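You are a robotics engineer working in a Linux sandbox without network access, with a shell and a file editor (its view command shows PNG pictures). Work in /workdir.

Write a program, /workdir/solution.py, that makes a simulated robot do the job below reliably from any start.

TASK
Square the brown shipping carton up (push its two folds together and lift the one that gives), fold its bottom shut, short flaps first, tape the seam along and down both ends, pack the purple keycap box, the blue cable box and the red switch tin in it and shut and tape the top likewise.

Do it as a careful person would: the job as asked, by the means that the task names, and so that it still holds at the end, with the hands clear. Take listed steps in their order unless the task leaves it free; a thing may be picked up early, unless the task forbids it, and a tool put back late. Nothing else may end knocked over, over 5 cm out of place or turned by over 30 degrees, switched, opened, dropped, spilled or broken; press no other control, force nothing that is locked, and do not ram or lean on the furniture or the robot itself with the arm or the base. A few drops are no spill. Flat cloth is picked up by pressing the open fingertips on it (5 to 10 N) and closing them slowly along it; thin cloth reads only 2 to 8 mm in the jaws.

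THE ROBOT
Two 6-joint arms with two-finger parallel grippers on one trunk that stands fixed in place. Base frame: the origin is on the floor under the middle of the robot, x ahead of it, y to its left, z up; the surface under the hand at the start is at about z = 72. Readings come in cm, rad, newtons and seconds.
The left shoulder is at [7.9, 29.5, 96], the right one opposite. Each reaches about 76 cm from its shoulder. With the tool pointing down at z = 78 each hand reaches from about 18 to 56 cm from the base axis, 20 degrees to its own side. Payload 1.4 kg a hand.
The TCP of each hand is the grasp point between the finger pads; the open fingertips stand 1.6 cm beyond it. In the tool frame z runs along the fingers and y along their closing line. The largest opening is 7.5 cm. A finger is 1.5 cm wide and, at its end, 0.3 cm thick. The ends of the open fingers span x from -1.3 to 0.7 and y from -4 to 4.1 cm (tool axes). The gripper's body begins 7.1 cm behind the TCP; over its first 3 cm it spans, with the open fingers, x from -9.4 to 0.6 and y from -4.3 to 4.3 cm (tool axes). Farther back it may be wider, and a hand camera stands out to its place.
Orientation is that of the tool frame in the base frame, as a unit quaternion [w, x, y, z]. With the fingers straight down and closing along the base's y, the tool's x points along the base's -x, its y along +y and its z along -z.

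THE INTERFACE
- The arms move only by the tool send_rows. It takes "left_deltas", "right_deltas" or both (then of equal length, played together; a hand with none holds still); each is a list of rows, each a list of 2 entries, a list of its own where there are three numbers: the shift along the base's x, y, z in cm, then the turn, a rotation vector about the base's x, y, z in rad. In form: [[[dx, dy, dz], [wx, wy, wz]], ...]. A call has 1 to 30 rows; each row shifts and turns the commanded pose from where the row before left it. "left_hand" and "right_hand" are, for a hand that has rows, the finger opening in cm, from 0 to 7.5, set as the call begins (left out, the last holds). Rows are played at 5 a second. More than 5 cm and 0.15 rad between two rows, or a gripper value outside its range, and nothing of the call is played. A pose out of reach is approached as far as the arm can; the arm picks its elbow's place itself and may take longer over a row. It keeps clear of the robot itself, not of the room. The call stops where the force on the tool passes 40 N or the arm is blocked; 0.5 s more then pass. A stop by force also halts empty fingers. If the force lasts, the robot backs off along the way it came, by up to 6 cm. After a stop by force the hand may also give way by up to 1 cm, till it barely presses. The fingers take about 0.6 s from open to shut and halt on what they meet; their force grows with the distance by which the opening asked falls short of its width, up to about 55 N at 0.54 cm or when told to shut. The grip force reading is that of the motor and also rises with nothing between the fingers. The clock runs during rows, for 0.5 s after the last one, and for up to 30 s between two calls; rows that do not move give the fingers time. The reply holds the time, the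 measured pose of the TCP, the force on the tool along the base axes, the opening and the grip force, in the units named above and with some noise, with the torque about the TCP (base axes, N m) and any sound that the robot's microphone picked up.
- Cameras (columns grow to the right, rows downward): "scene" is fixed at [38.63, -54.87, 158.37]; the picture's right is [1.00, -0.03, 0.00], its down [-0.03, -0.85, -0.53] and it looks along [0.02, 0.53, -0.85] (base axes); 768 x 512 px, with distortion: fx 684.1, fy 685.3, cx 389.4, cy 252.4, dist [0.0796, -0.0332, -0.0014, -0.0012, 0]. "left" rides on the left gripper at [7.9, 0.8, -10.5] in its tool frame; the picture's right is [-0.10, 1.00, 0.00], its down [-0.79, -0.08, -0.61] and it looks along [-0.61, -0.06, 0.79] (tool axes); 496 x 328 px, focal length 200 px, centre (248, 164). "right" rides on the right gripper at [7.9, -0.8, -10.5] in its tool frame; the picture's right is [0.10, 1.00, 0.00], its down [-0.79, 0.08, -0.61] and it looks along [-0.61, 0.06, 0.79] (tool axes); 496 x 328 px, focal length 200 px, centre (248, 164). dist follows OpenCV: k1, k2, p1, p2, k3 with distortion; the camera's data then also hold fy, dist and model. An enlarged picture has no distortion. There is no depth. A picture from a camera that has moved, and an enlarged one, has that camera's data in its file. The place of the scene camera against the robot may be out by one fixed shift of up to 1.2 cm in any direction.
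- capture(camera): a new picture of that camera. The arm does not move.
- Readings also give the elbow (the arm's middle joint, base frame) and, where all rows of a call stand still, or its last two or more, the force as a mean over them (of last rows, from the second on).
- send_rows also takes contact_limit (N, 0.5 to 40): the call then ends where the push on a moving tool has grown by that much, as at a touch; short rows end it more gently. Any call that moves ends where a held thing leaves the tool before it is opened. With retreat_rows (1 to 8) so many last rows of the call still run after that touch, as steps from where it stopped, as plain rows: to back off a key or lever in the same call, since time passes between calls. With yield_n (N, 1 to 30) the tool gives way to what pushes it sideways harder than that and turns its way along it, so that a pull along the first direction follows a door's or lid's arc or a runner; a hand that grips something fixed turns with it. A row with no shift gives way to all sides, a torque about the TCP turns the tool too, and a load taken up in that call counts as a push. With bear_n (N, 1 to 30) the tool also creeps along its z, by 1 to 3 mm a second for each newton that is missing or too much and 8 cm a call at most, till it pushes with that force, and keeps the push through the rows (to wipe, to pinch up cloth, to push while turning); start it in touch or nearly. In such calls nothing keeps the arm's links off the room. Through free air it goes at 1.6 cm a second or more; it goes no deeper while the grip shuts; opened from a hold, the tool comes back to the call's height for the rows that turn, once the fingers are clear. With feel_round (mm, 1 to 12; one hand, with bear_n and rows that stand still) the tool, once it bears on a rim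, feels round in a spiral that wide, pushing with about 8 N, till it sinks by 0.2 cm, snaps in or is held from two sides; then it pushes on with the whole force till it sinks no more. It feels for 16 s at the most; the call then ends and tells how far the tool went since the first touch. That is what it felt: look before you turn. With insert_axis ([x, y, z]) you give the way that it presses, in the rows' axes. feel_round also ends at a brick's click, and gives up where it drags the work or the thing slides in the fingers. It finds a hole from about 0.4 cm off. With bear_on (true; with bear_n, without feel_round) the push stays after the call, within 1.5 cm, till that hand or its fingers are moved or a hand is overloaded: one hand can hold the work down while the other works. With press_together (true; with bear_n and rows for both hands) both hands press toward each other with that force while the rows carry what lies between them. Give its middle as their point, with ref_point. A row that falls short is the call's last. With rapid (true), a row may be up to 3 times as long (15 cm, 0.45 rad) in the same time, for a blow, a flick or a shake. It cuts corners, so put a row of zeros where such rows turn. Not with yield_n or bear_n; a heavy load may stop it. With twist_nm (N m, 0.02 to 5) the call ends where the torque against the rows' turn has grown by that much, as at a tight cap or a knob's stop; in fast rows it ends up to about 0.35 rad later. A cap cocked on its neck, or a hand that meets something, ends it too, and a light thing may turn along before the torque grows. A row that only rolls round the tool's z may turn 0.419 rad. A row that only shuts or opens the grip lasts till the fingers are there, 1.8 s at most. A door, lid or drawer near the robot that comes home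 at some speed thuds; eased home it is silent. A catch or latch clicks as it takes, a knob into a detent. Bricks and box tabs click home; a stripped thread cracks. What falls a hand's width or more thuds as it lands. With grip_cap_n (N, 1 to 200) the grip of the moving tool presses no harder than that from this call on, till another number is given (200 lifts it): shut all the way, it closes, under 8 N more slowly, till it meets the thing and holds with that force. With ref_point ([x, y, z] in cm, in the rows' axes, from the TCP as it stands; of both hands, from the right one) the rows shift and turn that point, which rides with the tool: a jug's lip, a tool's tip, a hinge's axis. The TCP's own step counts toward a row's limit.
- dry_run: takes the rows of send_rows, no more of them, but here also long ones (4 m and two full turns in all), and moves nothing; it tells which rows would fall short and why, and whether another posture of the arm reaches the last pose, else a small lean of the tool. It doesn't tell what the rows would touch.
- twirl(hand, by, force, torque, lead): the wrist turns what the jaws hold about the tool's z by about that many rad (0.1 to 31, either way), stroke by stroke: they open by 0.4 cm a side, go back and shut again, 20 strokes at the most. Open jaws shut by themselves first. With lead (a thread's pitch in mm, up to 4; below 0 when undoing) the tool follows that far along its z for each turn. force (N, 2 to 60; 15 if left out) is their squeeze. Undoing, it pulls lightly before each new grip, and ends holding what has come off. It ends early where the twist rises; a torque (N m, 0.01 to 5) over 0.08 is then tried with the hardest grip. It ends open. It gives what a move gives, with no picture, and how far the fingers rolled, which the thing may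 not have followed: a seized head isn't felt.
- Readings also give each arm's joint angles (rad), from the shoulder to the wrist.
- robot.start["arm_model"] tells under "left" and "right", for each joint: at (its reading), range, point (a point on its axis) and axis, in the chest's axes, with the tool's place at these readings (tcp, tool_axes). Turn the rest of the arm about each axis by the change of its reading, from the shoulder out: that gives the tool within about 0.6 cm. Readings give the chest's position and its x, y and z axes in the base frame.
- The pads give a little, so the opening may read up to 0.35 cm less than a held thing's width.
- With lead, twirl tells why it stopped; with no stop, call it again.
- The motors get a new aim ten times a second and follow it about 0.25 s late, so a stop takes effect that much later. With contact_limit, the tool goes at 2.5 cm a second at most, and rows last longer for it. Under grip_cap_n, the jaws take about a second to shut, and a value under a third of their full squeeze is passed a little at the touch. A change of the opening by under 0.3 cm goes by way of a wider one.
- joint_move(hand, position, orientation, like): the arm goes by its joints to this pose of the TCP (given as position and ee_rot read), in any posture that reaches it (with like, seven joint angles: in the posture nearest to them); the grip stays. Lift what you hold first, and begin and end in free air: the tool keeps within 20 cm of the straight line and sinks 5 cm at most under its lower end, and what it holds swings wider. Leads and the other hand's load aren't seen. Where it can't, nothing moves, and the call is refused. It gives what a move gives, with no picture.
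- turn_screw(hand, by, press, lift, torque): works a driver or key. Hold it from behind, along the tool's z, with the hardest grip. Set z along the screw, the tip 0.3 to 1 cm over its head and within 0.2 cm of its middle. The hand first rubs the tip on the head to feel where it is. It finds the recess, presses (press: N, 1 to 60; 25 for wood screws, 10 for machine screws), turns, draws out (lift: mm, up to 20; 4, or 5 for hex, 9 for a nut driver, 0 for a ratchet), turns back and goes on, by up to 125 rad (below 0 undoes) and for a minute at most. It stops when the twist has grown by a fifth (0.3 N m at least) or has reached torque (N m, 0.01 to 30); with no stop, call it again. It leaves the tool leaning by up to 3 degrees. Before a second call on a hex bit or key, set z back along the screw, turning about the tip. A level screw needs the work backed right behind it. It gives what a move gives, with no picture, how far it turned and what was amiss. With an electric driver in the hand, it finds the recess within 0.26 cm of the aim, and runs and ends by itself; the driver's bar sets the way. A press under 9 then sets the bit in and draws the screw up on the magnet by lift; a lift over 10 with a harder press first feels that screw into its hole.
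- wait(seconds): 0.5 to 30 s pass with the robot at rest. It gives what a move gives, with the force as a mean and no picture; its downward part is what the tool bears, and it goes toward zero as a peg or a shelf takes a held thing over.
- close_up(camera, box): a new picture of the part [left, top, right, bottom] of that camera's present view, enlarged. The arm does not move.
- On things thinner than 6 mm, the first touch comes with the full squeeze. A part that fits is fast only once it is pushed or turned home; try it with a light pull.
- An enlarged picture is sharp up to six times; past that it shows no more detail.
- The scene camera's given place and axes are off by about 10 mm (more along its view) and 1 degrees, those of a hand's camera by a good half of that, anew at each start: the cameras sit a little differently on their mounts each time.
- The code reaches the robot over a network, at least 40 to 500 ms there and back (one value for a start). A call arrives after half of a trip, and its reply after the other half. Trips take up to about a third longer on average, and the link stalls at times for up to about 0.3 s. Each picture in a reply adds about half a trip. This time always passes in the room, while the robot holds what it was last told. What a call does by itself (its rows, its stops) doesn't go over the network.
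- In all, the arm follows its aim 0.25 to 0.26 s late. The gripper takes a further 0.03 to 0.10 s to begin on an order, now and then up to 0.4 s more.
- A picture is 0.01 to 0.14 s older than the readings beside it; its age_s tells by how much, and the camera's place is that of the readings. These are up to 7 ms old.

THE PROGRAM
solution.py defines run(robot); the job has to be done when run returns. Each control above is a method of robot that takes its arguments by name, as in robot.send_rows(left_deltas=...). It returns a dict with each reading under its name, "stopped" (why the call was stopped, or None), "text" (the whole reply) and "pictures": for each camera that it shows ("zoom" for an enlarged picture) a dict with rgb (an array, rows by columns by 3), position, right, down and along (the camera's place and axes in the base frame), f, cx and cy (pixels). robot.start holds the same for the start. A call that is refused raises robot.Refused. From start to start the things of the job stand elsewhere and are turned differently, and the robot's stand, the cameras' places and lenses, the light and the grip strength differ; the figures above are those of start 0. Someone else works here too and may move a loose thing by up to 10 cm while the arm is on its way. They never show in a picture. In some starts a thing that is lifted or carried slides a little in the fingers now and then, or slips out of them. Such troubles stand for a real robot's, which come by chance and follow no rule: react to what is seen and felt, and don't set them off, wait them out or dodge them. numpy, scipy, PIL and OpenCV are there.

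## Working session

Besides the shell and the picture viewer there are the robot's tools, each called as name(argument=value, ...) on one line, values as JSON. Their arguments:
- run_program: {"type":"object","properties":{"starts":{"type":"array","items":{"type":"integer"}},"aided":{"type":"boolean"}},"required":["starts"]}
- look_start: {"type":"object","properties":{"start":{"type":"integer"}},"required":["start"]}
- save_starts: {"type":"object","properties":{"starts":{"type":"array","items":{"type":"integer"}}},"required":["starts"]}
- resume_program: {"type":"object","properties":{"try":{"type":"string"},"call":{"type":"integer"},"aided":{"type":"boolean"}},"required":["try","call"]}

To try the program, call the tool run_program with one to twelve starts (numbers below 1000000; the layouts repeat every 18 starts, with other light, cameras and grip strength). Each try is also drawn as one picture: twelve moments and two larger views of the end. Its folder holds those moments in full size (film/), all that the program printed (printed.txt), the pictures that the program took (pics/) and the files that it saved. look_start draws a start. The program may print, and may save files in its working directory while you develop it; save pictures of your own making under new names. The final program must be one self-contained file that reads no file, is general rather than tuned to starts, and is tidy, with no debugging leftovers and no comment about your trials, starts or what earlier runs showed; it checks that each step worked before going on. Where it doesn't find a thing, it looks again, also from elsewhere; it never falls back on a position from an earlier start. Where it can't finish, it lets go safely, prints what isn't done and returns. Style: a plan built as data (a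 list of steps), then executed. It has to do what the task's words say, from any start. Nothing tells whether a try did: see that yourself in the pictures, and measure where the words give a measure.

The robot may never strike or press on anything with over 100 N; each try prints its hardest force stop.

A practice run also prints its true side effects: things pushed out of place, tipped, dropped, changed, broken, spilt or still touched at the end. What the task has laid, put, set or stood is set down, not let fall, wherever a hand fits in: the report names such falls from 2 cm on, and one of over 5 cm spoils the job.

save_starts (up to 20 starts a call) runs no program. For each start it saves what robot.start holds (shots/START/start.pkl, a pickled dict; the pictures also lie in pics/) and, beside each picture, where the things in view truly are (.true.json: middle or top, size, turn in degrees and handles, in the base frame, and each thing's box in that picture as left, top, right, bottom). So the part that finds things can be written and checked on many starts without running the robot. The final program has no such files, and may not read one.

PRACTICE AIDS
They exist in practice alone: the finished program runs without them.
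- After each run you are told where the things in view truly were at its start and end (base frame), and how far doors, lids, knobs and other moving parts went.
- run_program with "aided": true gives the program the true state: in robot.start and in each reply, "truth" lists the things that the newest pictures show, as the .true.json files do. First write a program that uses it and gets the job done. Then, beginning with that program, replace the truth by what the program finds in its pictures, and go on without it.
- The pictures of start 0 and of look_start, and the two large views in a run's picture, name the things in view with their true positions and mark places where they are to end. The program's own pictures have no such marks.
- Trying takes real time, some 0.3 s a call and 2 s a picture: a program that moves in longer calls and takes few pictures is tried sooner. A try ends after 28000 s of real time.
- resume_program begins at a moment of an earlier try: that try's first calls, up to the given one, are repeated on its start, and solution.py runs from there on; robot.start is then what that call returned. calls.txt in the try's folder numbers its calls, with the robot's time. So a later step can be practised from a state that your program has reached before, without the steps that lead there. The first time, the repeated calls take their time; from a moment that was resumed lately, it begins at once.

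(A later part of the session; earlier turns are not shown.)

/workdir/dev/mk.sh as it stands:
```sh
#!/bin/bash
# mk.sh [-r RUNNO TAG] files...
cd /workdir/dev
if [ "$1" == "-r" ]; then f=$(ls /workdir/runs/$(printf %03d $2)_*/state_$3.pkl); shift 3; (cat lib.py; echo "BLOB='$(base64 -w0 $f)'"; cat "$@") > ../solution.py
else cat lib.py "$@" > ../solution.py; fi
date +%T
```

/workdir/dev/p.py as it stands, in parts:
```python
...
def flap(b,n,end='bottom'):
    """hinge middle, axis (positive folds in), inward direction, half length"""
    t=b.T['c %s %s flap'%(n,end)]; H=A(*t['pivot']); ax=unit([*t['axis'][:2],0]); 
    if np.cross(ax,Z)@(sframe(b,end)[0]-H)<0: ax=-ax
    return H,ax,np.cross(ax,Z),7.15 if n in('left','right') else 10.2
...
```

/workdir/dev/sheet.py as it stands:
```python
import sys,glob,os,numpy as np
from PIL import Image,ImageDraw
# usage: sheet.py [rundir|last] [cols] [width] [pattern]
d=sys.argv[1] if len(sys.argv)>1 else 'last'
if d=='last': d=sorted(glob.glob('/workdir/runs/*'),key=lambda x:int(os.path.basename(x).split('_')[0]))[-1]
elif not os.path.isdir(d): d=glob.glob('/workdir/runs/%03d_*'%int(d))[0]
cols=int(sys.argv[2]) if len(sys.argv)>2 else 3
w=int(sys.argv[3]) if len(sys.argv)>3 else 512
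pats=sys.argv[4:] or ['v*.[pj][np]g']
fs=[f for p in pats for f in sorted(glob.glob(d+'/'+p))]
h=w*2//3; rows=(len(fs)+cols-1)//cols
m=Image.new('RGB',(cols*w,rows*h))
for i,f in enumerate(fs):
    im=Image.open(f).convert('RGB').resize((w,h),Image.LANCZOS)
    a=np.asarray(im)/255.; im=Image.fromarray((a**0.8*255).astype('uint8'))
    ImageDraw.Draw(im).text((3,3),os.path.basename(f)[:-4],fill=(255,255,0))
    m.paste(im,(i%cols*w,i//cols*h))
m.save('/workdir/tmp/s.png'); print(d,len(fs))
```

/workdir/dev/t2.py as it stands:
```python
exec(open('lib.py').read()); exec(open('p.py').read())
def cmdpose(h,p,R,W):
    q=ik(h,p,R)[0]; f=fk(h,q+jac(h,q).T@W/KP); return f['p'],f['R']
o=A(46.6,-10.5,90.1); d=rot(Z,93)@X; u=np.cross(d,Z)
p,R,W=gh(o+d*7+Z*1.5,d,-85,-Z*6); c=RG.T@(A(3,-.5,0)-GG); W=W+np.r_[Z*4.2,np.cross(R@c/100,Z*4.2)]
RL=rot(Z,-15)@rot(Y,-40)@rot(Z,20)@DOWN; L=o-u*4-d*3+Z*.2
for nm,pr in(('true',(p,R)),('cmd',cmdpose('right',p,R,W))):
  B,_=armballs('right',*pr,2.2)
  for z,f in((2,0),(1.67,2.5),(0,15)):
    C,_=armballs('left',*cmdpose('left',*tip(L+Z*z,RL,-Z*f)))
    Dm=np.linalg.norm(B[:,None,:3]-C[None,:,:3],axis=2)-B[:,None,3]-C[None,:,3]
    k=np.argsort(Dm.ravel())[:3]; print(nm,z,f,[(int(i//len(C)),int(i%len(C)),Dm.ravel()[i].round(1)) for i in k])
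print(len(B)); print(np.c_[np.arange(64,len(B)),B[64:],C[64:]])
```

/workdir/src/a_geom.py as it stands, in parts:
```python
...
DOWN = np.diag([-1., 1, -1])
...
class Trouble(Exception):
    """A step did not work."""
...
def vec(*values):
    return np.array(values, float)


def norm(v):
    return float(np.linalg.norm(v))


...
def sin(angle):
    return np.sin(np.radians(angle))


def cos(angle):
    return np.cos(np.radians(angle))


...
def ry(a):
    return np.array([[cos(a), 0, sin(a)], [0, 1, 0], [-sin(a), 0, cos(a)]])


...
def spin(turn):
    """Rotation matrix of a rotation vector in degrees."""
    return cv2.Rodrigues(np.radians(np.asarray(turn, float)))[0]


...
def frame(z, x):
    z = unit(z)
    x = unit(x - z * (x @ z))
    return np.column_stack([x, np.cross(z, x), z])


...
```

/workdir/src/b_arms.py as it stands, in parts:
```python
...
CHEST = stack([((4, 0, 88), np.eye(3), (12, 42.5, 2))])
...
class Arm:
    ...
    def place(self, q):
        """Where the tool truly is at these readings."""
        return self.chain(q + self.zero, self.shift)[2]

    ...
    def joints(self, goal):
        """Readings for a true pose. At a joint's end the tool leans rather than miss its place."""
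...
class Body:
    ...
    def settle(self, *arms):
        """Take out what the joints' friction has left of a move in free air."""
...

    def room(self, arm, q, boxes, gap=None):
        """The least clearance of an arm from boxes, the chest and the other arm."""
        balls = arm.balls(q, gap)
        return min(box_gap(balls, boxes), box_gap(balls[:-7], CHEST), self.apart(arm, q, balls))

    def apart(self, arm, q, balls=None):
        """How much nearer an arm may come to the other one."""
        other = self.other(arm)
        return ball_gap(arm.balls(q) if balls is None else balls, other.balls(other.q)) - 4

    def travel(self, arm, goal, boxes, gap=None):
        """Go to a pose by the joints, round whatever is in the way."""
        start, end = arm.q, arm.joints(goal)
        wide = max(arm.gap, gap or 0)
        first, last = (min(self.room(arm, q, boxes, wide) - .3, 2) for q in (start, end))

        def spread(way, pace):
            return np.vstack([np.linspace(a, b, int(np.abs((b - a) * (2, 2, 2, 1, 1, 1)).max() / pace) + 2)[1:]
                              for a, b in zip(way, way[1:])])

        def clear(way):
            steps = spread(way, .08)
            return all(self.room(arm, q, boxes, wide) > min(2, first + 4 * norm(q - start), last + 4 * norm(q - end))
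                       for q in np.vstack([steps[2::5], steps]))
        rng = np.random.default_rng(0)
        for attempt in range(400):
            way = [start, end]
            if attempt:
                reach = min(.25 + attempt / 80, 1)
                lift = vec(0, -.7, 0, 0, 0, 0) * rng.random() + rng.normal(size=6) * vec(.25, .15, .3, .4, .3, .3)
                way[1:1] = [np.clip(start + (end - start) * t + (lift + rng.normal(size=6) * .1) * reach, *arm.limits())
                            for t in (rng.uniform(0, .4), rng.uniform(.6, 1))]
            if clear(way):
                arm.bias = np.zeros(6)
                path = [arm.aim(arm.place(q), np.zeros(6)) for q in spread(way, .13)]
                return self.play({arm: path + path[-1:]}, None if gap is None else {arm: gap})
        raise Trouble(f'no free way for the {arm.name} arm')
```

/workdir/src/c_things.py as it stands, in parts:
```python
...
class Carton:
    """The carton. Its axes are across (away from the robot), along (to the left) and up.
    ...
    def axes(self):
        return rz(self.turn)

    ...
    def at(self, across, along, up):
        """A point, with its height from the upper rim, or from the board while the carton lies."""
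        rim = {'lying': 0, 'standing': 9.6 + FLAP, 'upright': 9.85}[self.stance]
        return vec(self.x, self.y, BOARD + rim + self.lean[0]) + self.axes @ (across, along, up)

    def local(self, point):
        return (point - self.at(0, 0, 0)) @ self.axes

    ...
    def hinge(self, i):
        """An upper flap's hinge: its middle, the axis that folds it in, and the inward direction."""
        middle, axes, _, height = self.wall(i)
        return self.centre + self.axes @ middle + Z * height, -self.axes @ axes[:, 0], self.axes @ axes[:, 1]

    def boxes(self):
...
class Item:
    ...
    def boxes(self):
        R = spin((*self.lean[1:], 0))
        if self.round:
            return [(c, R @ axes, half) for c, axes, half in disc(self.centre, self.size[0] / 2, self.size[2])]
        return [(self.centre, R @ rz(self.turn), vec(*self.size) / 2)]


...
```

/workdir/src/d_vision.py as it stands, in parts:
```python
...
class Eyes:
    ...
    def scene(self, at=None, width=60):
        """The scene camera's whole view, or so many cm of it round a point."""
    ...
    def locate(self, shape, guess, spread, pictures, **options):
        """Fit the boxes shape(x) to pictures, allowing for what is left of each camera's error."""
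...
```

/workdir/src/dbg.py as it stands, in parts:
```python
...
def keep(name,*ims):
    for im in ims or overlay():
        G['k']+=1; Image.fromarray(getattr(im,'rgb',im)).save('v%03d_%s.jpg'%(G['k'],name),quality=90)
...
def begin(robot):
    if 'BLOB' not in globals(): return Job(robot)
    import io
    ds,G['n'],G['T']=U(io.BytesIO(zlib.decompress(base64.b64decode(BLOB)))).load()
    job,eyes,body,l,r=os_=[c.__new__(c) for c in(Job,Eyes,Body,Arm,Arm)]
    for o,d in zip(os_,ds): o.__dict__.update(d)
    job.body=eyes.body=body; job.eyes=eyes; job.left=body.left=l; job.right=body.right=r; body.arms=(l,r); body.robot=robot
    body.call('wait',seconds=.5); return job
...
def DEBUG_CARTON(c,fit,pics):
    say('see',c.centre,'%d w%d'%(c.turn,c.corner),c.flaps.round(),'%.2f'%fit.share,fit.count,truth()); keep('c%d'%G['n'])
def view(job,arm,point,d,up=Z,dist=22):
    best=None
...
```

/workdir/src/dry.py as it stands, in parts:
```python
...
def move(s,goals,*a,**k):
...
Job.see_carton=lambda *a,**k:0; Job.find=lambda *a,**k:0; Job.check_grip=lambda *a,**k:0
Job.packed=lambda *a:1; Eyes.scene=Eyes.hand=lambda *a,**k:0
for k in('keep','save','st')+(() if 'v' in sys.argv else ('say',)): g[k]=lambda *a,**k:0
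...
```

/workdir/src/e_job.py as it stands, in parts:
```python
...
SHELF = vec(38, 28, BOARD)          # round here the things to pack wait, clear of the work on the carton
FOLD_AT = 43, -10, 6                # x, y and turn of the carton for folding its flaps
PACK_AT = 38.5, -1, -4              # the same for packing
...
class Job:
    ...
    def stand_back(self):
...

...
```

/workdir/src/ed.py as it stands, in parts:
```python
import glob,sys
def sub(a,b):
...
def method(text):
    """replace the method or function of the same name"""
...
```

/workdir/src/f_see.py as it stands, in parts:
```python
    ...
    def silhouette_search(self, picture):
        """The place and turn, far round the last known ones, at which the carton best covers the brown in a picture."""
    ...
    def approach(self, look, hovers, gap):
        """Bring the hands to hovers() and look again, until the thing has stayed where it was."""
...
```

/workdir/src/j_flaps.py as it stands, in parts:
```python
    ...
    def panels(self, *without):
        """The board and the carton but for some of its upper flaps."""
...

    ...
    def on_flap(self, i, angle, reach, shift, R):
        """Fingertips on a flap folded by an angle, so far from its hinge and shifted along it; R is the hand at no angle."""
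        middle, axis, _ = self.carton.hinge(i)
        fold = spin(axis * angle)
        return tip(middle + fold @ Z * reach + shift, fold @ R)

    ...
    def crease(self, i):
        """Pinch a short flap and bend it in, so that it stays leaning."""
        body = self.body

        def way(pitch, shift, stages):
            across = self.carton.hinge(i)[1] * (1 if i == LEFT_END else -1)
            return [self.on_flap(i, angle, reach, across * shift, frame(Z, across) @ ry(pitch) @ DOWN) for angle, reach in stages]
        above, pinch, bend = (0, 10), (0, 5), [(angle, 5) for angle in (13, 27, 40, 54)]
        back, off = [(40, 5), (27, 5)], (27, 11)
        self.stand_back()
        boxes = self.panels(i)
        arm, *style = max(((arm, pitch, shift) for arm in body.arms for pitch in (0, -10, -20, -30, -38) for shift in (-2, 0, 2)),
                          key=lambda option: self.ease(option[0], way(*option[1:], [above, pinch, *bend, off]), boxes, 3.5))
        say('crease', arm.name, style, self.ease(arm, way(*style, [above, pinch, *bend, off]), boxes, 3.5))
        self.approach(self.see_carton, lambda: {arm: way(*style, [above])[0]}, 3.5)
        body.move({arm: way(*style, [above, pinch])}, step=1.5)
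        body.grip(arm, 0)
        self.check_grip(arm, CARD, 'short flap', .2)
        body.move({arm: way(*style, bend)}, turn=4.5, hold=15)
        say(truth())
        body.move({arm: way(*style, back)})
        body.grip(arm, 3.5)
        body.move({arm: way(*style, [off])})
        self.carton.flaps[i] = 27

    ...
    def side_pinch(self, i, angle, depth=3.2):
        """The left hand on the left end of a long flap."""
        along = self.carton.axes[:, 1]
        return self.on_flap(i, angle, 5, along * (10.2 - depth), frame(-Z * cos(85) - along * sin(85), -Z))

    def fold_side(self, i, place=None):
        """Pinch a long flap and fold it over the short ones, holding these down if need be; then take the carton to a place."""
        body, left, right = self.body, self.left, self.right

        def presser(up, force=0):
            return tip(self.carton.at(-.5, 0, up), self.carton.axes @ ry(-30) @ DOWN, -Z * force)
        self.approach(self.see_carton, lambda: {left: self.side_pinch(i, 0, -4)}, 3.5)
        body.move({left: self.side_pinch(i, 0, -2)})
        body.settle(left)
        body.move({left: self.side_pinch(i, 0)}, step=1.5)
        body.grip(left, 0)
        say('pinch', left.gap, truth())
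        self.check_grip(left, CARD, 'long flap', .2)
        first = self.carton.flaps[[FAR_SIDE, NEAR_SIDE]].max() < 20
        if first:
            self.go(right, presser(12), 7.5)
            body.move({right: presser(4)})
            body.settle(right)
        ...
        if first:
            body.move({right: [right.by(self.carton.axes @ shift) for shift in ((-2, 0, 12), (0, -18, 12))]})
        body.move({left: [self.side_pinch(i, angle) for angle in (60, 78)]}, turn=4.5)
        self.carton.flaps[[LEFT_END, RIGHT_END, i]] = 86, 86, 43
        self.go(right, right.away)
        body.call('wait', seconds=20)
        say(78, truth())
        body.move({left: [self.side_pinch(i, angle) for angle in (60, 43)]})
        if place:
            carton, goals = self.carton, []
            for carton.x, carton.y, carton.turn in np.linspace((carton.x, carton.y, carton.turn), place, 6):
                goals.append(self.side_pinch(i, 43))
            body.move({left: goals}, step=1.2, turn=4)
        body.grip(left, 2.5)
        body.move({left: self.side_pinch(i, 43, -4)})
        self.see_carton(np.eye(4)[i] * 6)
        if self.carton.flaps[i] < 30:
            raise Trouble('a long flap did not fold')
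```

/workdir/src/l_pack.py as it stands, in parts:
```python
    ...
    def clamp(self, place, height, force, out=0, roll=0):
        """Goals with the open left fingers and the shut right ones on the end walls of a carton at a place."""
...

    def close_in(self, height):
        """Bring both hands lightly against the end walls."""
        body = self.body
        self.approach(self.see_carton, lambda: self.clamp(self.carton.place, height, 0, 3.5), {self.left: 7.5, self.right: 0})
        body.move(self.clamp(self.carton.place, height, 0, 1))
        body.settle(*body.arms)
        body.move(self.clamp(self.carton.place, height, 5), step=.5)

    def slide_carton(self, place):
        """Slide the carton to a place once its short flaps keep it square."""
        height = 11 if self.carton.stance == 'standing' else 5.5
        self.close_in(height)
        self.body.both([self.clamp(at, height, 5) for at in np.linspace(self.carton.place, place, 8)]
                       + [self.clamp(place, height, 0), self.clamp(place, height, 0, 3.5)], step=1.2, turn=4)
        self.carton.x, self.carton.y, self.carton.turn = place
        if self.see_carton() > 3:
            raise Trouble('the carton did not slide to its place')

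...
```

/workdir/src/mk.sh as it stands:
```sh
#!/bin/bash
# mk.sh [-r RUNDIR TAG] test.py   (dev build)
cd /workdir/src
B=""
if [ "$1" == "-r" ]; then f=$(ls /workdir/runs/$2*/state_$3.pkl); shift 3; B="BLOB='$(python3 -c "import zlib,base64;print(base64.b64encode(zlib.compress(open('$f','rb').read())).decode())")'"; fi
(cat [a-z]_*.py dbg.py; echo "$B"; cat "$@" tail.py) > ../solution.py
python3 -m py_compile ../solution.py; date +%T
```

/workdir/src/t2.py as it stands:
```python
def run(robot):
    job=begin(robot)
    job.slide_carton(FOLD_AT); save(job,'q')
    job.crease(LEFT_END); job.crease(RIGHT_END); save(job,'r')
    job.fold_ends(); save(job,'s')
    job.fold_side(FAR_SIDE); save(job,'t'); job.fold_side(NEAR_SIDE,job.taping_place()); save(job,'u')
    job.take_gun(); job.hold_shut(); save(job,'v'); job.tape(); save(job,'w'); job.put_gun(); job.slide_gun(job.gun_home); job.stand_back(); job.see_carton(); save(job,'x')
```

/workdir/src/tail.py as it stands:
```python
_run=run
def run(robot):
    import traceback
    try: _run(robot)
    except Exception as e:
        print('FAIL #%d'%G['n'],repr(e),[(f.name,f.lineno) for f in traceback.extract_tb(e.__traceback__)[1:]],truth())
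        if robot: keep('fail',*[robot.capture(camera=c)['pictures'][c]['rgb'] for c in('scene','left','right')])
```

```bash
cd /workdir/src; cat > /tmp/e.py <<'EOF'
from ed import *
sub('''        if place:
            carton, goals = self.carton, []
            for carton.x, carton.y, carton.turn in np.linspace((carton.x, carton.y, carton.turn), place, 6):
                goals.append(self.side_pinch(i, 43))
            body.move({left: goals}, step=1.2, turn=4)
''','')
sub('''def fold_side(self, i, place=None):
        """Pinch a long flap and fold it over the short ones, holding these down if need be; then take the carton to a place."""''','''def fold_side(self, i):
        """Pinch a long flap and fold it over the short ones, which the other hand holds down if need be."""''')
sub("body.move(self.clamp(self.carton.place, height, 5), step=.5)","body.move(self.clamp(self.carton.place, height, 8), step=.5)")
sub("[self.clamp(at, height, 5) for","[self.clamp(at, height, 8) for")
EOF
PYTHONPATH=. python3 /tmp/e.py
sed -i "s/^Job.packed=/_ro=Job.roller; Job.roller=lambda s:_ro(s)+s.carton.axes[:,1]*2*(s.carton.local(_ro(s))[2]>1 and s.carton.local(_ro(s))[1]<-11.5)-g['Z']*2*(s.carton.local(_ro(s))[2]>0 and 13>s.carton.local(_ro(s))[1]>11.5)\nJob.packed=/" dry.py
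sed -i 's/job.fold_side(NEAR_SIDE,job.taping_place());/job.fold_side(NEAR_SIDE); job.slide_carton(job.taping_place());/' t2.py
./mk.sh -r 051 p t2.py; python3 dry.py
cat > t3.py <<'EOF'
def run(robot):
    job=begin(robot); a=job.left
    for stance in('standing','upright'):
      for place in((43,-10,6),(43,-10,14),(43,-7,6),(45,-10,10),(43,-13,14),(41,-10,14)):
        o=[]
        for i in(1,3):
          c=job.carton=Carton(*place,stance,90,vec(86,43*(i==3),86,0)); along=c.axes[:,1]
          for tau in(85,78,70):
            gs=[job.on_flap(i,an,5,along*(10.2-d),frame(-Z*cos(tau)-along*sin(tau),-Z)) for an,d in((0,-4),(0,3.2),(45,3.2),(78,3.2),(43,-4))]
            o.append('%5.2f/%4.1f'%(min(map(a.margin,gs)),min(job.body.room(a,a.joints(g),job.panels(i),0) for g in gs)))
        print(stance[0],place,*o)
EOF
./mk.sh -r 051 p t3.py; python3 dry.py
```

```text
04:11:54
('fold_side', 1493) pair 3.4
('fold_side', 1497) left margin -0.09 [-0.47, 1.01, 2.21, -1.63, -0.89, 1.4]
('roll', 1568) chest 0.7
04:11:55
s (43, -10, 6)  0.13/ 0.3  0.14/ 0.4  0.17/ 0.4  0.28/ 0.3  0.25/ 0.4  0.14/-0.1
s (43, -10, 14)  0.05/ 0.3  0.07/ 0.4  0.11/ 0.4  0.19/ 0.3  0.35/ 0.4  0.29/-0.1
s (43, -7, 6)  0.10/ 0.3  0.11/ 0.4  0.13/ 0.4  0.20/ 0.3  0.19/ 0.4  0.09/-0.1
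s (45, -10, 10)  0.14/ 0.3  0.16/ 0.4  0.18/ 0.4  0.30/ 0.3  0.31/ 0.4  0.20/-0.1
s (43, -13, 14)  0.09/ 0.3  0.12/ 0.4  0.17/ 0.4  0.23/ 0.3  0.38/ 0.4  0.36/-0.1
s (41, -10, 14) -0.01/ 0.3  0.02/ 0.4  0.07/ 0.4  0.14/ 0.3  0.30/ 0.4  0.31/-0.1
u (43, -10, 6) -0.09/ 0.4 -0.09/ 0.5 -0.08/ 0.3  0.12/ 0.3  0.25/ 0.4  0.14/-0.1
u (43, -10, 14) -0.19/ 0.4 -0.17/ 0.4 -0.15/ 0.1 -0.00/ 0.3  0.16/ 0.4  0.29/-0.1
u (43, -7, 6) -0.13/ 0.4 -0.13/ 0.5 -0.14/ 0.2  0.10/ 0.3  0.19/ 0.4  0.09/-0.1
u (45, -10, 10) -0.07/ 0.4 -0.07/ 0.5 -0.06/ 0.3  0.12/ 0.3  0.31/ 0.4  0.20/-0.1
u (43, -13, 14) -0.13/ 0.4 -0.11/ 0.5 -0.07/ 0.2  0.04/ 0.3  0.19/ 0.4  0.36/-0.1
u (41, -10, 14) -0.25/ 0.4 -0.24/ 0.4 -0.21/-0.1 -0.07/ 0.4  0.09/ 0.4  0.31/-0.1
```

```bash
cd /workdir/src; sed -i 's/cos(85) - along \* sin(85)/cos(79) - along * sin(79)/' j_flaps.py; sed -i 's/FOLD_AT = 43, -10, 6 /FOLD_AT = 44, -10, 2 /' e_job.py; ./mk.sh -r 051 p t2.py; python3 dry.py; python3 dry.py v | grep crease
```

```text
04:12:05
('fold_side', 1493) pair 3.3
('fold_side', 1497) left margin -0.01 [-0.47, 1.0, 2.18, -1.54, -0.86, 1.43]
('roll', 1568) chest 0.7
#408 crease right [-20, -2] 1.5479085136841784
#408 crease right [-20, 0] 0.8034299097140198
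```

resume_program(try="runs/051_start0", call=408, aided=true)

```text
start 0: the program ran to its end; ended at 956 s after 39 calls; force stops 0; side effects: none; picture: runs/052_start0/film.png
truly, at the start (base frame, cm): brown shipping carton middle [34.6, -6.6, 73.1], turned -4.0 degrees; purple keycap box middle [26.4, 23.6, 74.4], turned -135.0 degrees; brown shipping carton inside top [34.2, -10.8, 80.7], turned -4.0 degrees; blue cable box middle [37.0, 18.3, 74.7], turned -94.0 degrees; red switch tin middle [52.0, 24.0, 75.0], turned 99.0 degrees; brown shipping carton left wall middle [31.6, -6.4, 73.7], turned to 2.0 degrees (shut 90.0, open 0.0); brown shipping carton left bottom flap middle [30.9, -14.6, 73.7], turned to 0.0 degrees (shut 90.0, open 0.0); brown shipping carton left top flap middle [32.2, 1.8, 73.7], turned to 0.0 degrees (shut 90.0, open 0.0); brown shipping carton front bottom flap middle [33.9, -15.2, 73.1], turned to 0.0 degrees (shut 90.0, open 0.0); packing board middle [36.2, -11.7, 72.4], turned -90.0 degrees; brown shipping carton front top flap middle [35.2, 2.0, 73.1], turned to 0.0 degrees (shut 90.0, open 0.0); brown shipping carton back wall middle [49.5, -7.8, 74.0], turned to 178.0 degrees (shut 90.0, open 0.0); brown shipping carton back bottom flap middle [48.8, -16.4, 74.0], turned to 0.0 degrees (shut 90.0, open 0.0); brown shipping carton back top flap middle [50.2, 0.8, 74.0], turned to 0.0 degrees (shut 90.0, open 0.0); red tape gun middle [34.7, -40.5, 75.8], turned 5.0 degrees; folded purple t-shirt middle [29.5, 59.9, 75.1], turned -89.0 degrees
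truly, at the end (base frame, cm): brown shipping carton middle [52.2, -9.3, 77.9], turned -87.0 degrees; purple keycap box middle [44.2, -15.4, 75.1], turned 3.0 degrees; brown shipping carton inside top [44.6, -9.7, 73.7], turned -87.0 degrees; blue cable box middle [42.3, -3.4, 75.4], turned -176.0 degrees; red switch tin middle [40.6, -9.8, 75.3], turned 70.0 degrees; brown shipping carton left top flap middle [43.9, 2.6, 85.7], turned to -25.9 degrees (shut 90.0, open 0.0); brown shipping carton left wall middle [44.0, 1.0, 77.9], turned to 90.1 degrees (shut 90.0, open 0.0); brown shipping carton back top flap middle [36.9, -10.1, 86.5], turned to -0.2 degrees (shut 90.0, open 0.0); brown shipping carton front top flap middle [52.3, -9.3, 86.5], turned to -0.5 degrees (shut 90.0, open 0.0); brown shipping carton back wall middle [36.9, -10.1, 77.9], turned to 89.9 degrees (shut 90.0, open 0.0); brown shipping carton left bottom flap middle [44.2, -2.9, 73.4], turned to 89.7 degrees (shut 90.0, open 0.0); brown shipping carton back bottom flap middle [40.7, -9.9, 73.1], turned to 90.0 degrees (shut 90.0, open 0.0); brown shipping carton front bottom flap middle [48.4, -9.5, 73.1], turned to 90.0 degrees (shut 90.0, open 0.0); packing board middle [36.2, -11.7, 72.4], turned -90.0 degrees; brown shipping carton right top flap middle [45.1, -20.4, 86.1], turned to -0.4 degrees (shut 90.0, open 0.0); brown shipping carton right wall middle [45.1, -20.4, 77.9], turned to 90.1 degrees (shut 90.0, open 0.0)
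truly, parts that move: brown shipping carton left wall turns from 90 (shut) to 0 (open) degrees: 2 at the start, 2 to 90.2 on the way, 90.1 at the end; brown shipping carton left bottom flap turns from 90 (shut) to 0 (open) degrees: 0 at the start, 0 to 89.8 on the way, 89.7 at the end; brown shipping carton left top flap turns from 90 (shut) to 0 (open) degrees: 0 at the start, -29.7 to 0 on the way, -25.9 at the end; brown shipping carton front bottom flap turns from 90 (shut) to 0 (open) degrees: 0 at the start, 0 to 90.1 on the way, 90 at the end; brown shipping carton front top flap turns from 90 (shut) to 0 (open) degrees: 0 at the start, -0.5 to 0 on the way, -0.5 at the end; brown shipping carton back wall turns from 90 (shut) to 0 (open) degrees: 178 at the start, 89.8 to 178 on the way, 89.9 at the end; brown shipping carton back bottom flap turns from 90 (shut) to 0 (open) degrees: 0 at the start, 0 to 90.1 on the way, 90 at the end; brown shipping carton back top flap turns from 90 (shut) to 0 (open) degrees: 0 at the start, -0.2 to 1.2 on the way, -0.2 at the end
#414 see [38.8 -1.7 78. ] -3 w90 [-2. -1. -1.  1.] 0.69 202 T [39.3 -1.2 77.9] -3 t90 w89 b 89 90 89? 90 t 0 0 -14 0
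#417 see [38.9 -0.3 78. ] -3 w90 [-2. -0. -1. -0.] 0.66 190 T [39.3 -1.2 77.9] -3 t90 w89 b 89? 90 89 90 t 0 0 -14 0
#420 see [39.6  0.3 78.4] 1 w90 [ 1.  0. -5.  0.] 0.81 179 T? [40.  -0.7 77.9] 2 t90 w89? b 89? 90? 89? 90? t 0? 0? -14? 0?
#425 see [39.6 -1.3 77.9] 0 w90 [-1. -0. -5. -0.] 0.78 206 T [40.  -0.7 77.9] 2 t90 w89 b 89 90 89 90 t 0 0 -29 0?
#430 see [39.6 -1.3 78. ] 0 w90 [-2. -0. -5. -0.] 0.79 220 T [40.  -0.7 77.9] 2 t90 w89 b 89 90 89 90 t 0 0 -29 0?
#437 see [ 44.1 -10.3  77.9] 2 w90 [-3. -0. -5.  0.] 0.79 187 T [44.5 -9.7 77.9] 3 t90 w89 b 89 90 89 90 t 0 0 -17 0?
#437 SAVED q 1s
#439 crease right [-20, -2] 1.5086740505896836
#442 see [ 44.4 -10.1  77.7] 2 w89 [-2. -1. -6.  0.] 0.76 270 T [44.5 -9.7 77.9] 3 t90 w89 b 89? 90 89 90 t 0 0 -17 0
FAIL #444 Trouble('the short flap is not in the hand') [('run', 1778), ('crease', 1431), ('check_grip', 1165)] T [44.5 -9.7 77.9] 3 t90 w89 b 89 90 89 90 t 0 0 -25 0
```

```bash
cd /workdir/src; cat > /tmp/e.py <<'EOF'
from ed import *
method('''
def box_gap(balls, boxes, axis=None):
    """The least gap between balls and boxes; with axis 0, one for each box."""
    centres, axes, halves = boxes
    d = np.abs(np.einsum('nbi,bij->nbj', balls[:, None, :3] - centres, axes)) - halves
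    return (np.linalg.norm(np.maximum(d, 0), axis=2) + np.minimum(d.max(2), 0) - balls[:, 3:]).min(axis)
''')
method('''
    def room(self, arm, q, boxes, gap=None):
        return self.clearances(arm, q, boxes, gap).min()

    def clearances(self, arm, q, boxes, gap=None):
        """An arm's clearance from each of some boxes, from the chest and from the other arm."""
        balls = arm.balls(q, gap)
        return np.r_[box_gap(balls, boxes, 0), box_gap(balls[:-7], CHEST), self.apart(arm, q, balls)]
''')
sub("first, last = (min(self.room(arm, q, boxes, wide) - .3, 2) for q in (start, end))","first, last = (self.clearances(arm, q, boxes, wide) - .3 for q in (start, end))")
sub('''            return all(self.room(arm, q, boxes, wide) > min(2, first + 4 * norm(q - start), last + 4 * norm(q - end))
                       for q in np.vstack([steps[2::5], steps]))''','''            return all((self.clearances(arm, q, boxes, wide)
                        > np.minimum(first + 4 * norm(q - start), last + 4 * norm(q - end)).clip(max=2)).all()
                       for q in np.vstack([steps[2::5], steps]))''')
method('''
    def see_carton(self, flaps=0., corner=1.5):
        """Locate the carton, with so much doubt about the angles of flaps and corner. Gives how far it had moved."""
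        carton, before = self.carton, self.carton.centre

        def shaped(x):
            return replace(carton, x=x[0], y=x[1], turn=x[2], corner=x[3], flaps=x[4:8], lean=x[8:])
        for attempt in range(3):
            if attempt == 2:
                self.stand_back()
            pictures = self.pictures(before, 90 if attempt else 62)
            place = self.silhouette_search(pictures[0]) if attempt else carton.place
            loose = (8 if attempt else 2) * (carton.stance != 'lying') + .5
            fit = self.eyes.locate(lambda x: shaped(x).boxes(), np.r_[place, carton.corner, carton.flaps, 0, 0, 0],
                                   np.r_[1.2, 1.2, 5, corner, np.broadcast_to(flaps, 4) + loose, .15, .3, .3], pictures)
            DEBUG_CARTON(shaped(fit.x), fit, pictures)
            if fit.share > (.7, .67, .6)[attempt] and fit.count > 30:
                self.carton = shaped(fit.x)
                return self.carton.off(carton.place)
        raise Trouble('the carton is not as it should be')
''')
sub('''    def local(self, point):''','''    def off(self, place):
        """How far it is from a place, a turn counting by what it moves the ends."""
        return norm(self.place[:2] - place[:2]) + abs(self.turn - place[2]) / 6

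    def local(self, point):''')
sub("above, pinch, bend = (0, 10), (0, 5), [(angle, 5) for angle in (13, 27, 40, 54)]","above, pinch, bend = (None, 10), (None, 5), [(angle, 5) for angle in (13, 27, 40, 54)]")
sub("return [self.on_flap(i, angle, reach, across * shift, frame(Z, across) @ ry(pitch) @ DOWN) for angle, reach in stages]","return [self.on_flap(i, angle, reach, across * shift, frame(Z, across) @ ry(pitch) @ DOWN) for angle, reach in stages]")
sub('''"""Fingertips on a flap folded by an angle, so far from its hinge and shifted along it; R is the hand at no angle."""
        middle, axis, _ = self.carton.hinge(i)
        fold = spin(axis * angle)''','''"""Fingertips on a flap at an angle (None: as it stands), so far from its hinge and shifted along that.

        R is the hand's orientation on the upright flap.
        """
        middle, axis, _ = self.carton.hinge(i)
        fold = spin(axis * (self.carton.flaps[i] if angle is None else angle))''')
sub("self.approach(self.see_carton, lambda: {arm: way(*style, [above])[0]}, 3.5)","self.approach(lambda: self.see_carton(np.eye(4)[i] * 5), lambda: {arm: way(*style, [above])[0]}, 3.5)")
sub('''self.approach(self.see_carton, lambda: {left: self.side_pinch(i, 0, -4)}, 3.5)
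        body.move({left: self.side_pinch(i, 0, -2)})
        body.settle(left)
        body.move({left: self.side_pinch(i, 0)}, step=1.5)''','''self.approach(lambda: self.see_carton(np.eye(4)[i] * 5), lambda: {left: self.side_pinch(i, None, -4)}, 3.5)
        body.move({left: self.side_pinch(i, None, -2)})
        body.settle(left)
        body.move({left: self.side_pinch(i, None)}, step=1.5)''')
EOF
PYTHONPATH=. python3 /tmp/e.py;  ./mk.sh -r 051 p t2.py; time python3 dry.py
```

```text
04:19:46
('fold_side', 1503) pair 3.3
('fold_side', 1507) left margin -0.01 [-0.47, 1.0, 2.18, -1.54, -0.86, 1.43]
('roll', 1578) chest 0.7
real	0m2.422s
user	0m2.334s
sys	0m0.136s
```

resume_program(try="runs/051_start0", call=408, aided=true)

```text
start 0: the program ran to its end; ended at 1296 s after 192 calls; force stops 0; side effects: none; picture: runs/053_start0/film.png
truly, at the start (base frame, cm): brown shipping carton middle [34.6, -6.6, 73.1], turned -4.0 degrees; purple keycap box middle [26.4, 23.6, 74.4], turned -135.0 degrees; brown shipping carton inside top [34.2, -10.8, 80.7], turned -4.0 degrees; blue cable box middle [37.0, 18.3, 74.7], turned -94.0 degrees; red switch tin middle [52.0, 24.0, 75.0], turned 99.0 degrees; brown shipping carton left wall middle [31.6, -6.4, 73.7], turned to 2.0 degrees (shut 90.0, open 0.0); brown shipping carton left bottom flap middle [30.9, -14.6, 73.7], turned to 0.0 degrees (shut 90.0, open 0.0); brown shipping carton left top flap middle [32.2, 1.8, 73.7], turned to 0.0 degrees (shut 90.0, open 0.0); brown shipping carton front bottom flap middle [33.9, -15.2, 73.1], turned to 0.0 degrees (shut 90.0, open 0.0); packing board middle [36.2, -11.7, 72.4], turned -90.0 degrees; brown shipping carton front top flap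 middle [35.2, 2.0, 73.1], turned to 0.0 degrees (shut 90.0, open 0.0); brown shipping carton back wall middle [49.5, -7.8, 74.0], turned to 178.0 degrees (shut 90.0, open 0.0); brown shipping carton back bottom flap middle [48.8, -16.4, 74.0], turned to 0.0 degrees (shut 90.0, open 0.0); brown shipping carton back top flap middle [50.2, 0.8, 74.0], turned to 0.0 degrees (shut 90.0, open 0.0); red tape gun middle [34.7, -40.5, 75.8], turned 5.0 degrees; folded purple t-shirt middle [29.5, 59.9, 75.1], turned -89.0 degrees
truly, at the end (base frame, cm): brown shipping carton middle [51.9, -10.3, 77.9], turned -44.0 degrees; folded purple t-shirt middle [29.5, 59.9, 75.1], turned -89.0 degrees; red tape gun middle [36.3, -40.7, 75.8], turned 8.0 degrees; folded purple t-shirt middle [29.2, 60.2, 73.0], turned -91.0 degrees; brown shipping carton back top flap middle [43.8, -18.5, 82.7], turned to 90.0 degrees (shut 90.0, open 0.0); brown shipping carton back wall middle [41.1, -21.2, 77.9], turned to 89.9 degrees (shut 90.0, open 0.0)
truly, parts that move: brown shipping carton left wall turns from 90 (shut) to 0 (open) degrees: 2 at the start, 2 to 90.2 on the way, 90.1 at the end; brown shipping carton left bottom flap turns from 90 (shut) to 0 (open) degrees: 0 at the start, 0 to 89.8 on the way, 89.7 at the end; brown shipping carton left top flap turns from 90 (shut) to 0 (open) degrees: 0 at the start, -2.3 to 131.1 on the way, 90 at the end; brown shipping carton front bottom flap turns from 90 (shut) to 0 (open) degrees: 0 at the start, 0 to 90.1 on the way, 90 at the end; brown shipping carton front top flap turns from 90 (shut) to 0 (open) degrees: 0 at the start, -1.5 to 90.3 on the way, 90.3 at the end; brown shipping carton back wall turns from 90 (shut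) to 0 (open) degrees: 178 at the start, 89.8 to 178 on the way, 89.9 at the end; brown shipping carton back bottom flap turns from 90 (shut) to 0 (open) degrees: 0 at the start, 0 to 90 on the way, 90 at the end; brown shipping carton back top flap turns from 90 (shut) to 0 (open) degrees: 0 at the start, -1.3 to 90.3 on the way, 90 at the end
 89 89 89 t 88 71 88 70
#527 0.8 [-0.2  6.8  0.5] [  1.5  -0.6 -13.5] T [ 46.3 -15.6  78. ] 45 t90 w89 b 89? 89 89 89 t 89 90 89 82
#528 0.3 [-0.6  6.7  0.4] [  1.9  -0.5 -11.7] T [ 46.3 -15.5  78. ] 45 t90 w89 b 89? 89 89 89 t 90 90 90 88
#528 SAVED v 3s
#531 -14.0 -6.3 15 [ -0.1 -13.3  -6.9] [ 0. -0.  0.]
#532 -11.8 -6.3 15 [ -0.  -12.   -6.9] [1. 6. 0.] rip
#533 -12.0 -4.3 15 [ -0.  -12.   -4.8] [0. 5. 1.] rip
  [534] heard: snap, rip
#534 -12.0 -2.3 15 [ -0.1 -12.   -2.9] [1. 5. 1.] snap rip
#535 -12.0 -0.4 15 [ -0.1 -12.1  -1.2] [0. 5. 1.] rip
#536 -12.0 -0.4 15 [ -0.  -12.3  -1.1] [1. 3. 1.]
#537 -12.0 0.2 15 [  0.1 -12.3  -0.7] [0. 3. 1.]
#538 -12.0 0.2 15 [  0.1 -12.4  -0.5] [0. 2. 1.]
#539 -12.0 0.7 15 [  0.1 -12.5  -0.2] [-0.  2.  1.]
#540 -12.0 1.2 15 [  0.1 -12.4   0.4] [-1.  2.  1.]
#541 -12.0 1.6 15 [ -0.  -11.8   1.2] [-0.  1.  1.]
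#542 -12.0 2.0 15 [ -0.  -11.9   1.3] [-1.  2.  1.]
#543 -12.0 2.3 15 [-0.6 -9.6  2.2] [1. 0. 1.]
#544 -9.6 1.3 15 [-0.  -8.2  1.4] [ 1.  0. -8.] rip
#545 -7.1 1.4 15 [ 0.4 -6.7  1.4] [ 1.  0. -8.] rip
#546 -4.6 1.4 15 [ 0.3 -4.5  1.4] [ 1.  1. -8.] rip
#547 -2.0 1.4 15 [ 0.  -2.1  1.4] [ 2.  1. -8.] rip
#548 0.5 1.4 15 [0.1 0.3 1.4] [ 1.  1. -9.] rip
#548 T [ 46.5 -15.6  77.9] 45 t90 w89 b 89? 90 89 89 t 90 90 90 90
#556  l [48.6 -9.3 83.4] err [ 0.4  0.1 -0.4] [1. 1. 1.] felt [  0.2  -0.5 -10.1] gap 0.0
#559 3.0 1.4 0 [0.1 2.3 1.5] [ 2.  0. -9.] rip
#560 5.0 1.5 -25 [-0.   4.9  1.6] [-1.  0. -4.] rip
#561 7.0 1.6 -52 [-0.3  6.6  1.4] [-2.  3. -3.] rip
#562 8.8 1.4 -52 [-0.3  8.   1.4] [-3.  4. -2.] rip
#563 9.6 1.4 -52 [-0.2  8.7  1.4] [-3.  4. -3.]
#564 10.4 1.4 -52 [-0.1  9.4  1.4] [-4.  4. -3.] rip
#565 11.2 1.4 -52 [ 0.  10.3  1.4] [-3.  4. -3.]
#566 12.0 1.4 -52 [-0.6 12.6 -1.2] [-2.  2.  1.]
#567 12.6 -0.6 -52 [-0.1 12.1 -1.4] [-2.  1.  4.]
#568 12.1 -0.6 -52 [-0.1 11.6 -1.3] [ 1. -6.  1.] rip
#569 11.6 -2.1 -52 [ 0.5 11.5 -1.9] [ 3. -8. -2.] rip
#570 11.5 -3.6 -52 [ 0.7 11.4 -3.2] [ 2. -7. -2.]
#571 11.4 -5.1 -52 [ 0.7 11.4 -4.5] [-0. -5. -1.] rip snap rip
#572 11.4 -6.4 -52 [ 0.3 11.5 -5.9] [-1. -5.  0.] rip
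#573 13.5 -5.6 -52 [-0.2 13.2 -5.9] [-4.  3.  2.]
#573 T [ 46.5 -15.7  77.9] 46 t90 w89 b 89? 90 89 90 t 90 90 90 90
#576 15.0 0.0 -45 [-0.  15.2 -0. ] [ 1. -1. -1.]
  [577] heard: snap
#577 14.0 7.0 -20 [-0.  14.   6.8] [-5.  2.  6.] snap
#578 SAVED w 4s
#600 see [ 46.1 -16.4  78.1] 44 w90 [90. 89. 90. 90.] 0.95 165 T [ 46.5 -15.8  77.9] 46 t90 w89 b 89? 90? 89? 90? t 90? 90 90? 90?
#600 SAVED x 5s
```

```bash
cd /workdir/src; grep -v "see\|^#5[3-9]" ../runs/053_start0/printed.txt | cut -c1-150 | head -30;  cat > t3.py <<'EOF'
def run(robot):
    job=begin(robot); c=job.carton
    keep('s',job.eyes.scene(c.at(0,-2,-3),36))
    view(job,job.left,c.at(0,10.5,-3),c.axes@(0,1,.9)); view(job,job.right,c.at(0,-10.5,-3),c.axes@(-.7,-.7,.7))
EOF
./mk.sh -r 053 x t3.py; python3 dry.py
```

```text
#421 SAVED q 0s
#423 crease right [-20, -2] 1.5712095549829517
#429 T [45.  -9.6 78.1] 4 t89 w89 b 89 89 89 90 t 0 0 54 0
#434 crease right [-20, -2] 0.7809946731938873
#440 T [45.6 -9.1 77.9] 5 t90 w89 b 89 89 89 90 t 52 0 27 0
#443 SAVED r 1s
#451 40 T [45.5 -9.2 77.9] 5 t90 w89 b 89 89 89 90 t 39 0 43 0 [-0.4 -2.  -2.1] [ 0.4  2.7 -3.2]
#452 60 T [45.5 -9.2 77.9] 5 t90 w89 b 89 89 89 90 t 55 0 58 0 [-0.  -1.9 -4.5] [ 0.5  2.6 -5.5]
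#453 90 T [45.5 -9.2 77.9] 5 t90 w89 b 89 89 89 90 t 90 0 93 0 [ 0.1  0.  -5.7] [ 0.6  0.3 -6.4]
#454 118 T [45.5 -9.2 77.9] 5 t90 w89 b 89 89 89 90 t 128 -1 130 0 [ 0.8  2.  -2.8] [ 1.1 -1.2 -3.9]
#460 SAVED s 2s
#468 pinch 0.26 T [45.5 -9.1 77.9] 5 t90 w89 b 89 89 89 89 t 78 -1 78 -1
#472 held T [45.5 -9.1 77.9] 4 t90 w89 b 89 89 89 89 t 97 -1 98 -1
#473 45 T [45.5 -9.1 77.9] 4 t90 w89 b 89 89 89 89 t 97 -1 98 42
#477 78 T [45.5 -9.3 77.9] 2 t90 w89 b 89 89 89 89 t 88 -1 88 77
#482 SAVED t 2s
#489 pinch 0.26 T [45.5 -9.2 77.9] 3 t90 w89 b 89 89 89 89 t 86 0 86 43
#490 45 T [46.  -9.5 78.2] 3 t87 w89 b 89 89 89 89 t 86 39 86 43
#493 78 T [45.9 -9.4 78.1] 3 t89 w89 b 89 89 89 89 t 88 73 88 43
#510 SAVED u 3s
#525 4 [-0.2  6.7  3.7] [ 2.1 -0.8 -5.4] T [ 46.3 -15.6  78. ] 45 t90 w89 b 89? 89 89 89 t 87 49 87 53
#526 2 [-0.3  6.7  1.7] [  1.5  -0.4 -10.4] T [ 46.3 -15.6  78. ] 45 t90 w89 b 89? 89 89 89 t 88 71 88 70
#527 0.8 [-0.2  6.8  0.5] [  1.5  -0.6 -13.5] T [ 46.3 -15.6  78. ] 45 t90 w89 b 89? 89 89 89 t 89 90 89 82
#528 0.3 [-0.6  6.7  0.4] [  1.9  -0.5 -11.7] T [ 46.3 -15.5  78. ] 45 t90 w89 b 89? 89 89 89 t 90 90 90 88
#528 SAVED v 3s
  [534] heard: snap, rip
  [577] heard: snap
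#600 SAVED x 5s
04:35:32
```

resume_program(try="runs/053_start0", call=600, aided=true)

```text
start 0: the program ran to its end; ended at 1325 s after 10 calls; force stops 0; side effects: none; picture: runs/054_start0/film.png
truly, at the start (base frame, cm): brown shipping carton middle [34.6, -6.6, 73.1], turned -4.0 degrees; purple keycap box middle [26.4, 23.6, 74.4], turned -135.0 degrees; brown shipping carton inside top [34.2, -10.8, 80.7], turned -4.0 degrees; blue cable box middle [37.0, 18.3, 74.7], turned -94.0 degrees; red switch tin middle [52.0, 24.0, 75.0], turned 99.0 degrees; brown shipping carton left wall middle [31.6, -6.4, 73.7], turned to 2.0 degrees (shut 90.0, open 0.0); brown shipping carton left bottom flap middle [30.9, -14.6, 73.7], turned to 0.0 degrees (shut 90.0, open 0.0); brown shipping carton left top flap middle [32.2, 1.8, 73.7], turned to 0.0 degrees (shut 90.0, open 0.0); brown shipping carton front bottom flap middle [33.9, -15.2, 73.1], turned to 0.0 degrees (shut 90.0, open 0.0); packing board middle [36.2, -11.7, 72.4], turned -90.0 degrees; brown shipping carton front top flap middle [35.2, 2.0, 73.1], turned to 0.0 degrees (shut 90.0, open 0.0); brown shipping carton back wall middle [49.5, -7.8, 74.0], turned to 178.0 degrees (shut 90.0, open 0.0); brown shipping carton back bottom flap middle [48.8, -16.4, 74.0], turned to 0.0 degrees (shut 90.0, open 0.0); brown shipping carton back top flap middle [50.2, 0.8, 74.0], turned to 0.0 degrees (shut 90.0, open 0.0); red tape gun middle [34.7, -40.5, 75.8], turned 5.0 degrees; folded purple t-shirt middle [29.5, 59.9, 75.1], turned -89.0 degrees
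truly, at the end (base frame, cm): brown shipping carton middle [51.9, -10.3, 77.9], turned -44.0 degrees; red tape gun middle [36.3, -40.7, 75.8], turned 8.0 degrees; folded purple t-shirt middle [29.5, 59.9, 75.1], turned -89.0 degrees; folded purple t-shirt middle [29.2, 60.2, 73.0], turned -91.0 degrees; brown shipping carton back top flap middle [43.8, -18.5, 82.7], turned to 90.0 degrees (shut 90.0, open 0.0); brown shipping carton back wall middle [41.1, -21.2, 77.9], turned to 89.9 degrees (shut 90.0, open 0.0)
truly, parts that move: brown shipping carton left wall turns from 90 (shut) to 0 (open) degrees: 2 at the start, 2 to 90.2 on the way, 90.1 at the end; brown shipping carton left bottom flap turns from 90 (shut) to 0 (open) degrees: 0 at the start, 0 to 89.8 on the way, 89.7 at the end; brown shipping carton left top flap turns from 90 (shut) to 0 (open) degrees: 0 at the start, -2.3 to 131.1 on the way, 90 at the end; brown shipping carton front bottom flap turns from 90 (shut) to 0 (open) degrees: 0 at the start, 0 to 90.1 on the way, 90 at the end; brown shipping carton front top flap turns from 90 (shut) to 0 (open) degrees: 0 at the start, -1.5 to 90.3 on the way, 90.3 at the end; brown shipping carton back wall turns from 90 (shut) to 0 (open) degrees: 178 at the start, 89.8 to 178 on the way, 89.9 at the end; brown shipping carton back bottom flap turns from 90 (shut) to 0 (open) degrees: 0 at the start, 0 to 90 on the way, 90 at the end; brown shipping carton back top flap turns from 90 (shut) to 0 (open) degrees: 0 at the start, -1.3 to 90.3 on the way, 90 at the end
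```

```bash
cd /workdir; python3 dev/sheet.py last 3 640
```

```text
/workdir/runs/054_start0 3
```

View /workdir/tmp/s.png

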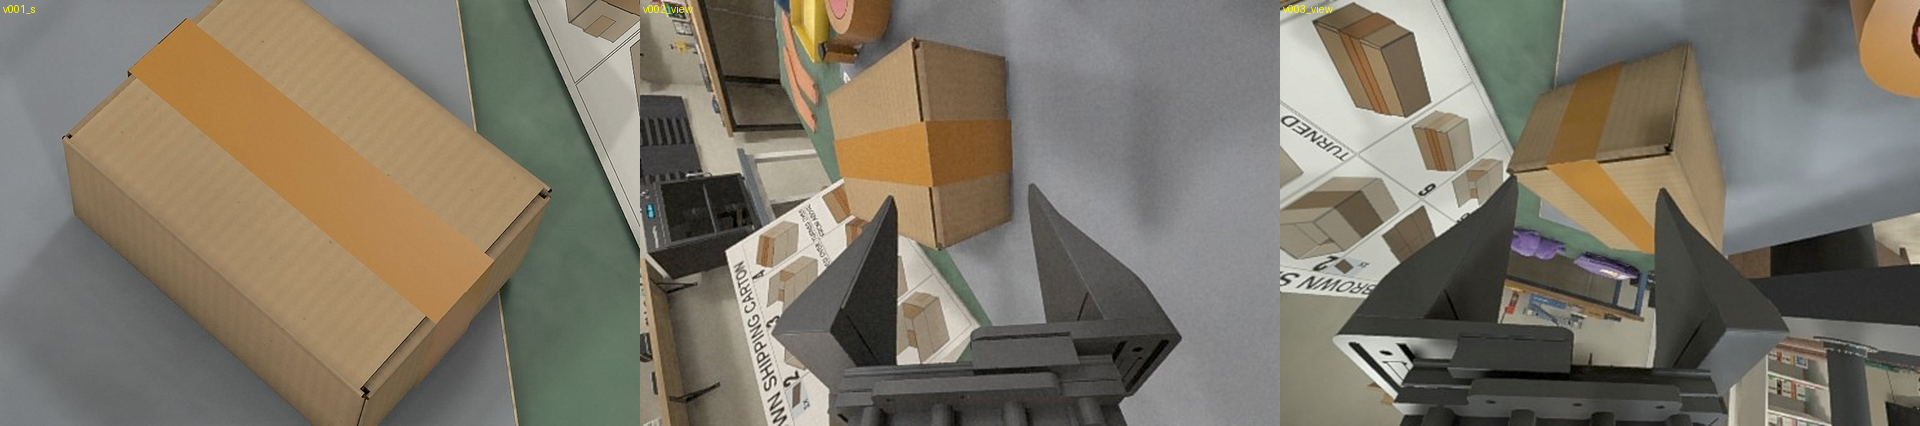

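```bash
cd /workdir; nproc; ls -la --time-style=full-iso runs/053_start0 | awk '{print $7,$9}' | sed -n '4,20p'; for r in 043_start0 044 045 047 048 050 051 052 053 054; do stat -c '%y %n' runs/$r*/printed.txt | cut -c12-19,36-; done; sed -n '430,440p' runs/053_start0/calls.txt | cut -c1-160; cut -d' ' -f1-6 runs/053_start0/calls.txt | grep -o "send_rows\|capture\|close_up\|wait" | sort | uniq -c
```

```text
2
00:00:00.000000000 calls.txt
04:35:16.112171822 film
00:00:00.000000000 film.png
04:34:18.074741607 pics
04:34:18.156687626 printed.txt
04:20:14.310619050 solution.py
04:20:52.798627779 state_q.pkl
04:22:30.708119529 state_r.pkl
04:23:34.328036424 state_s.pkl
04:25:37.801995129 state_t.pkl
04:27:59.269226385 state_u.pkl
04:29:09.924928281 state_v.pkl
04:33:00.557271622 state_w.pkl
04:34:18.156687626 state_x.pkl
04:20:33.742137619 v001_c414.jpg
04:20:33.742889019 v002_c414.jpg
04:20:33.743471250 v003_c414.jpg
03:07:18 runs/043_start0/printed.txt
03:12:57 runs/044_start0/printed.txt
03:21:03 runs/045_start0/printed.txt
03:39:18 runs/047_start0/printed.txt
03:51:02 runs/048_start0/printed.txt
04:01:39 runs/050_start0/printed.txt
04:10:21 runs/051_start0/printed.txt
04:18:23 runs/052_start0/printed.txt
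04:34:18 runs/053_start0/printed.txt
04:35:55 runs/054_start0/printed.txt
430 935.0 s send_rows
431 937.0 s send_rows
432 938.4 s send_rows
433 939.6 s send_rows
434 944.2 s send_rows
435 948.4 s send_rows
436 948.7 s close_up
437 949.2 s capture
438 951.4 s send_rows
439 953.6 s send_rows
440 960.4 s send_rows
    104 capture
     66 close_up
    417 send_rows
     13 wait
```

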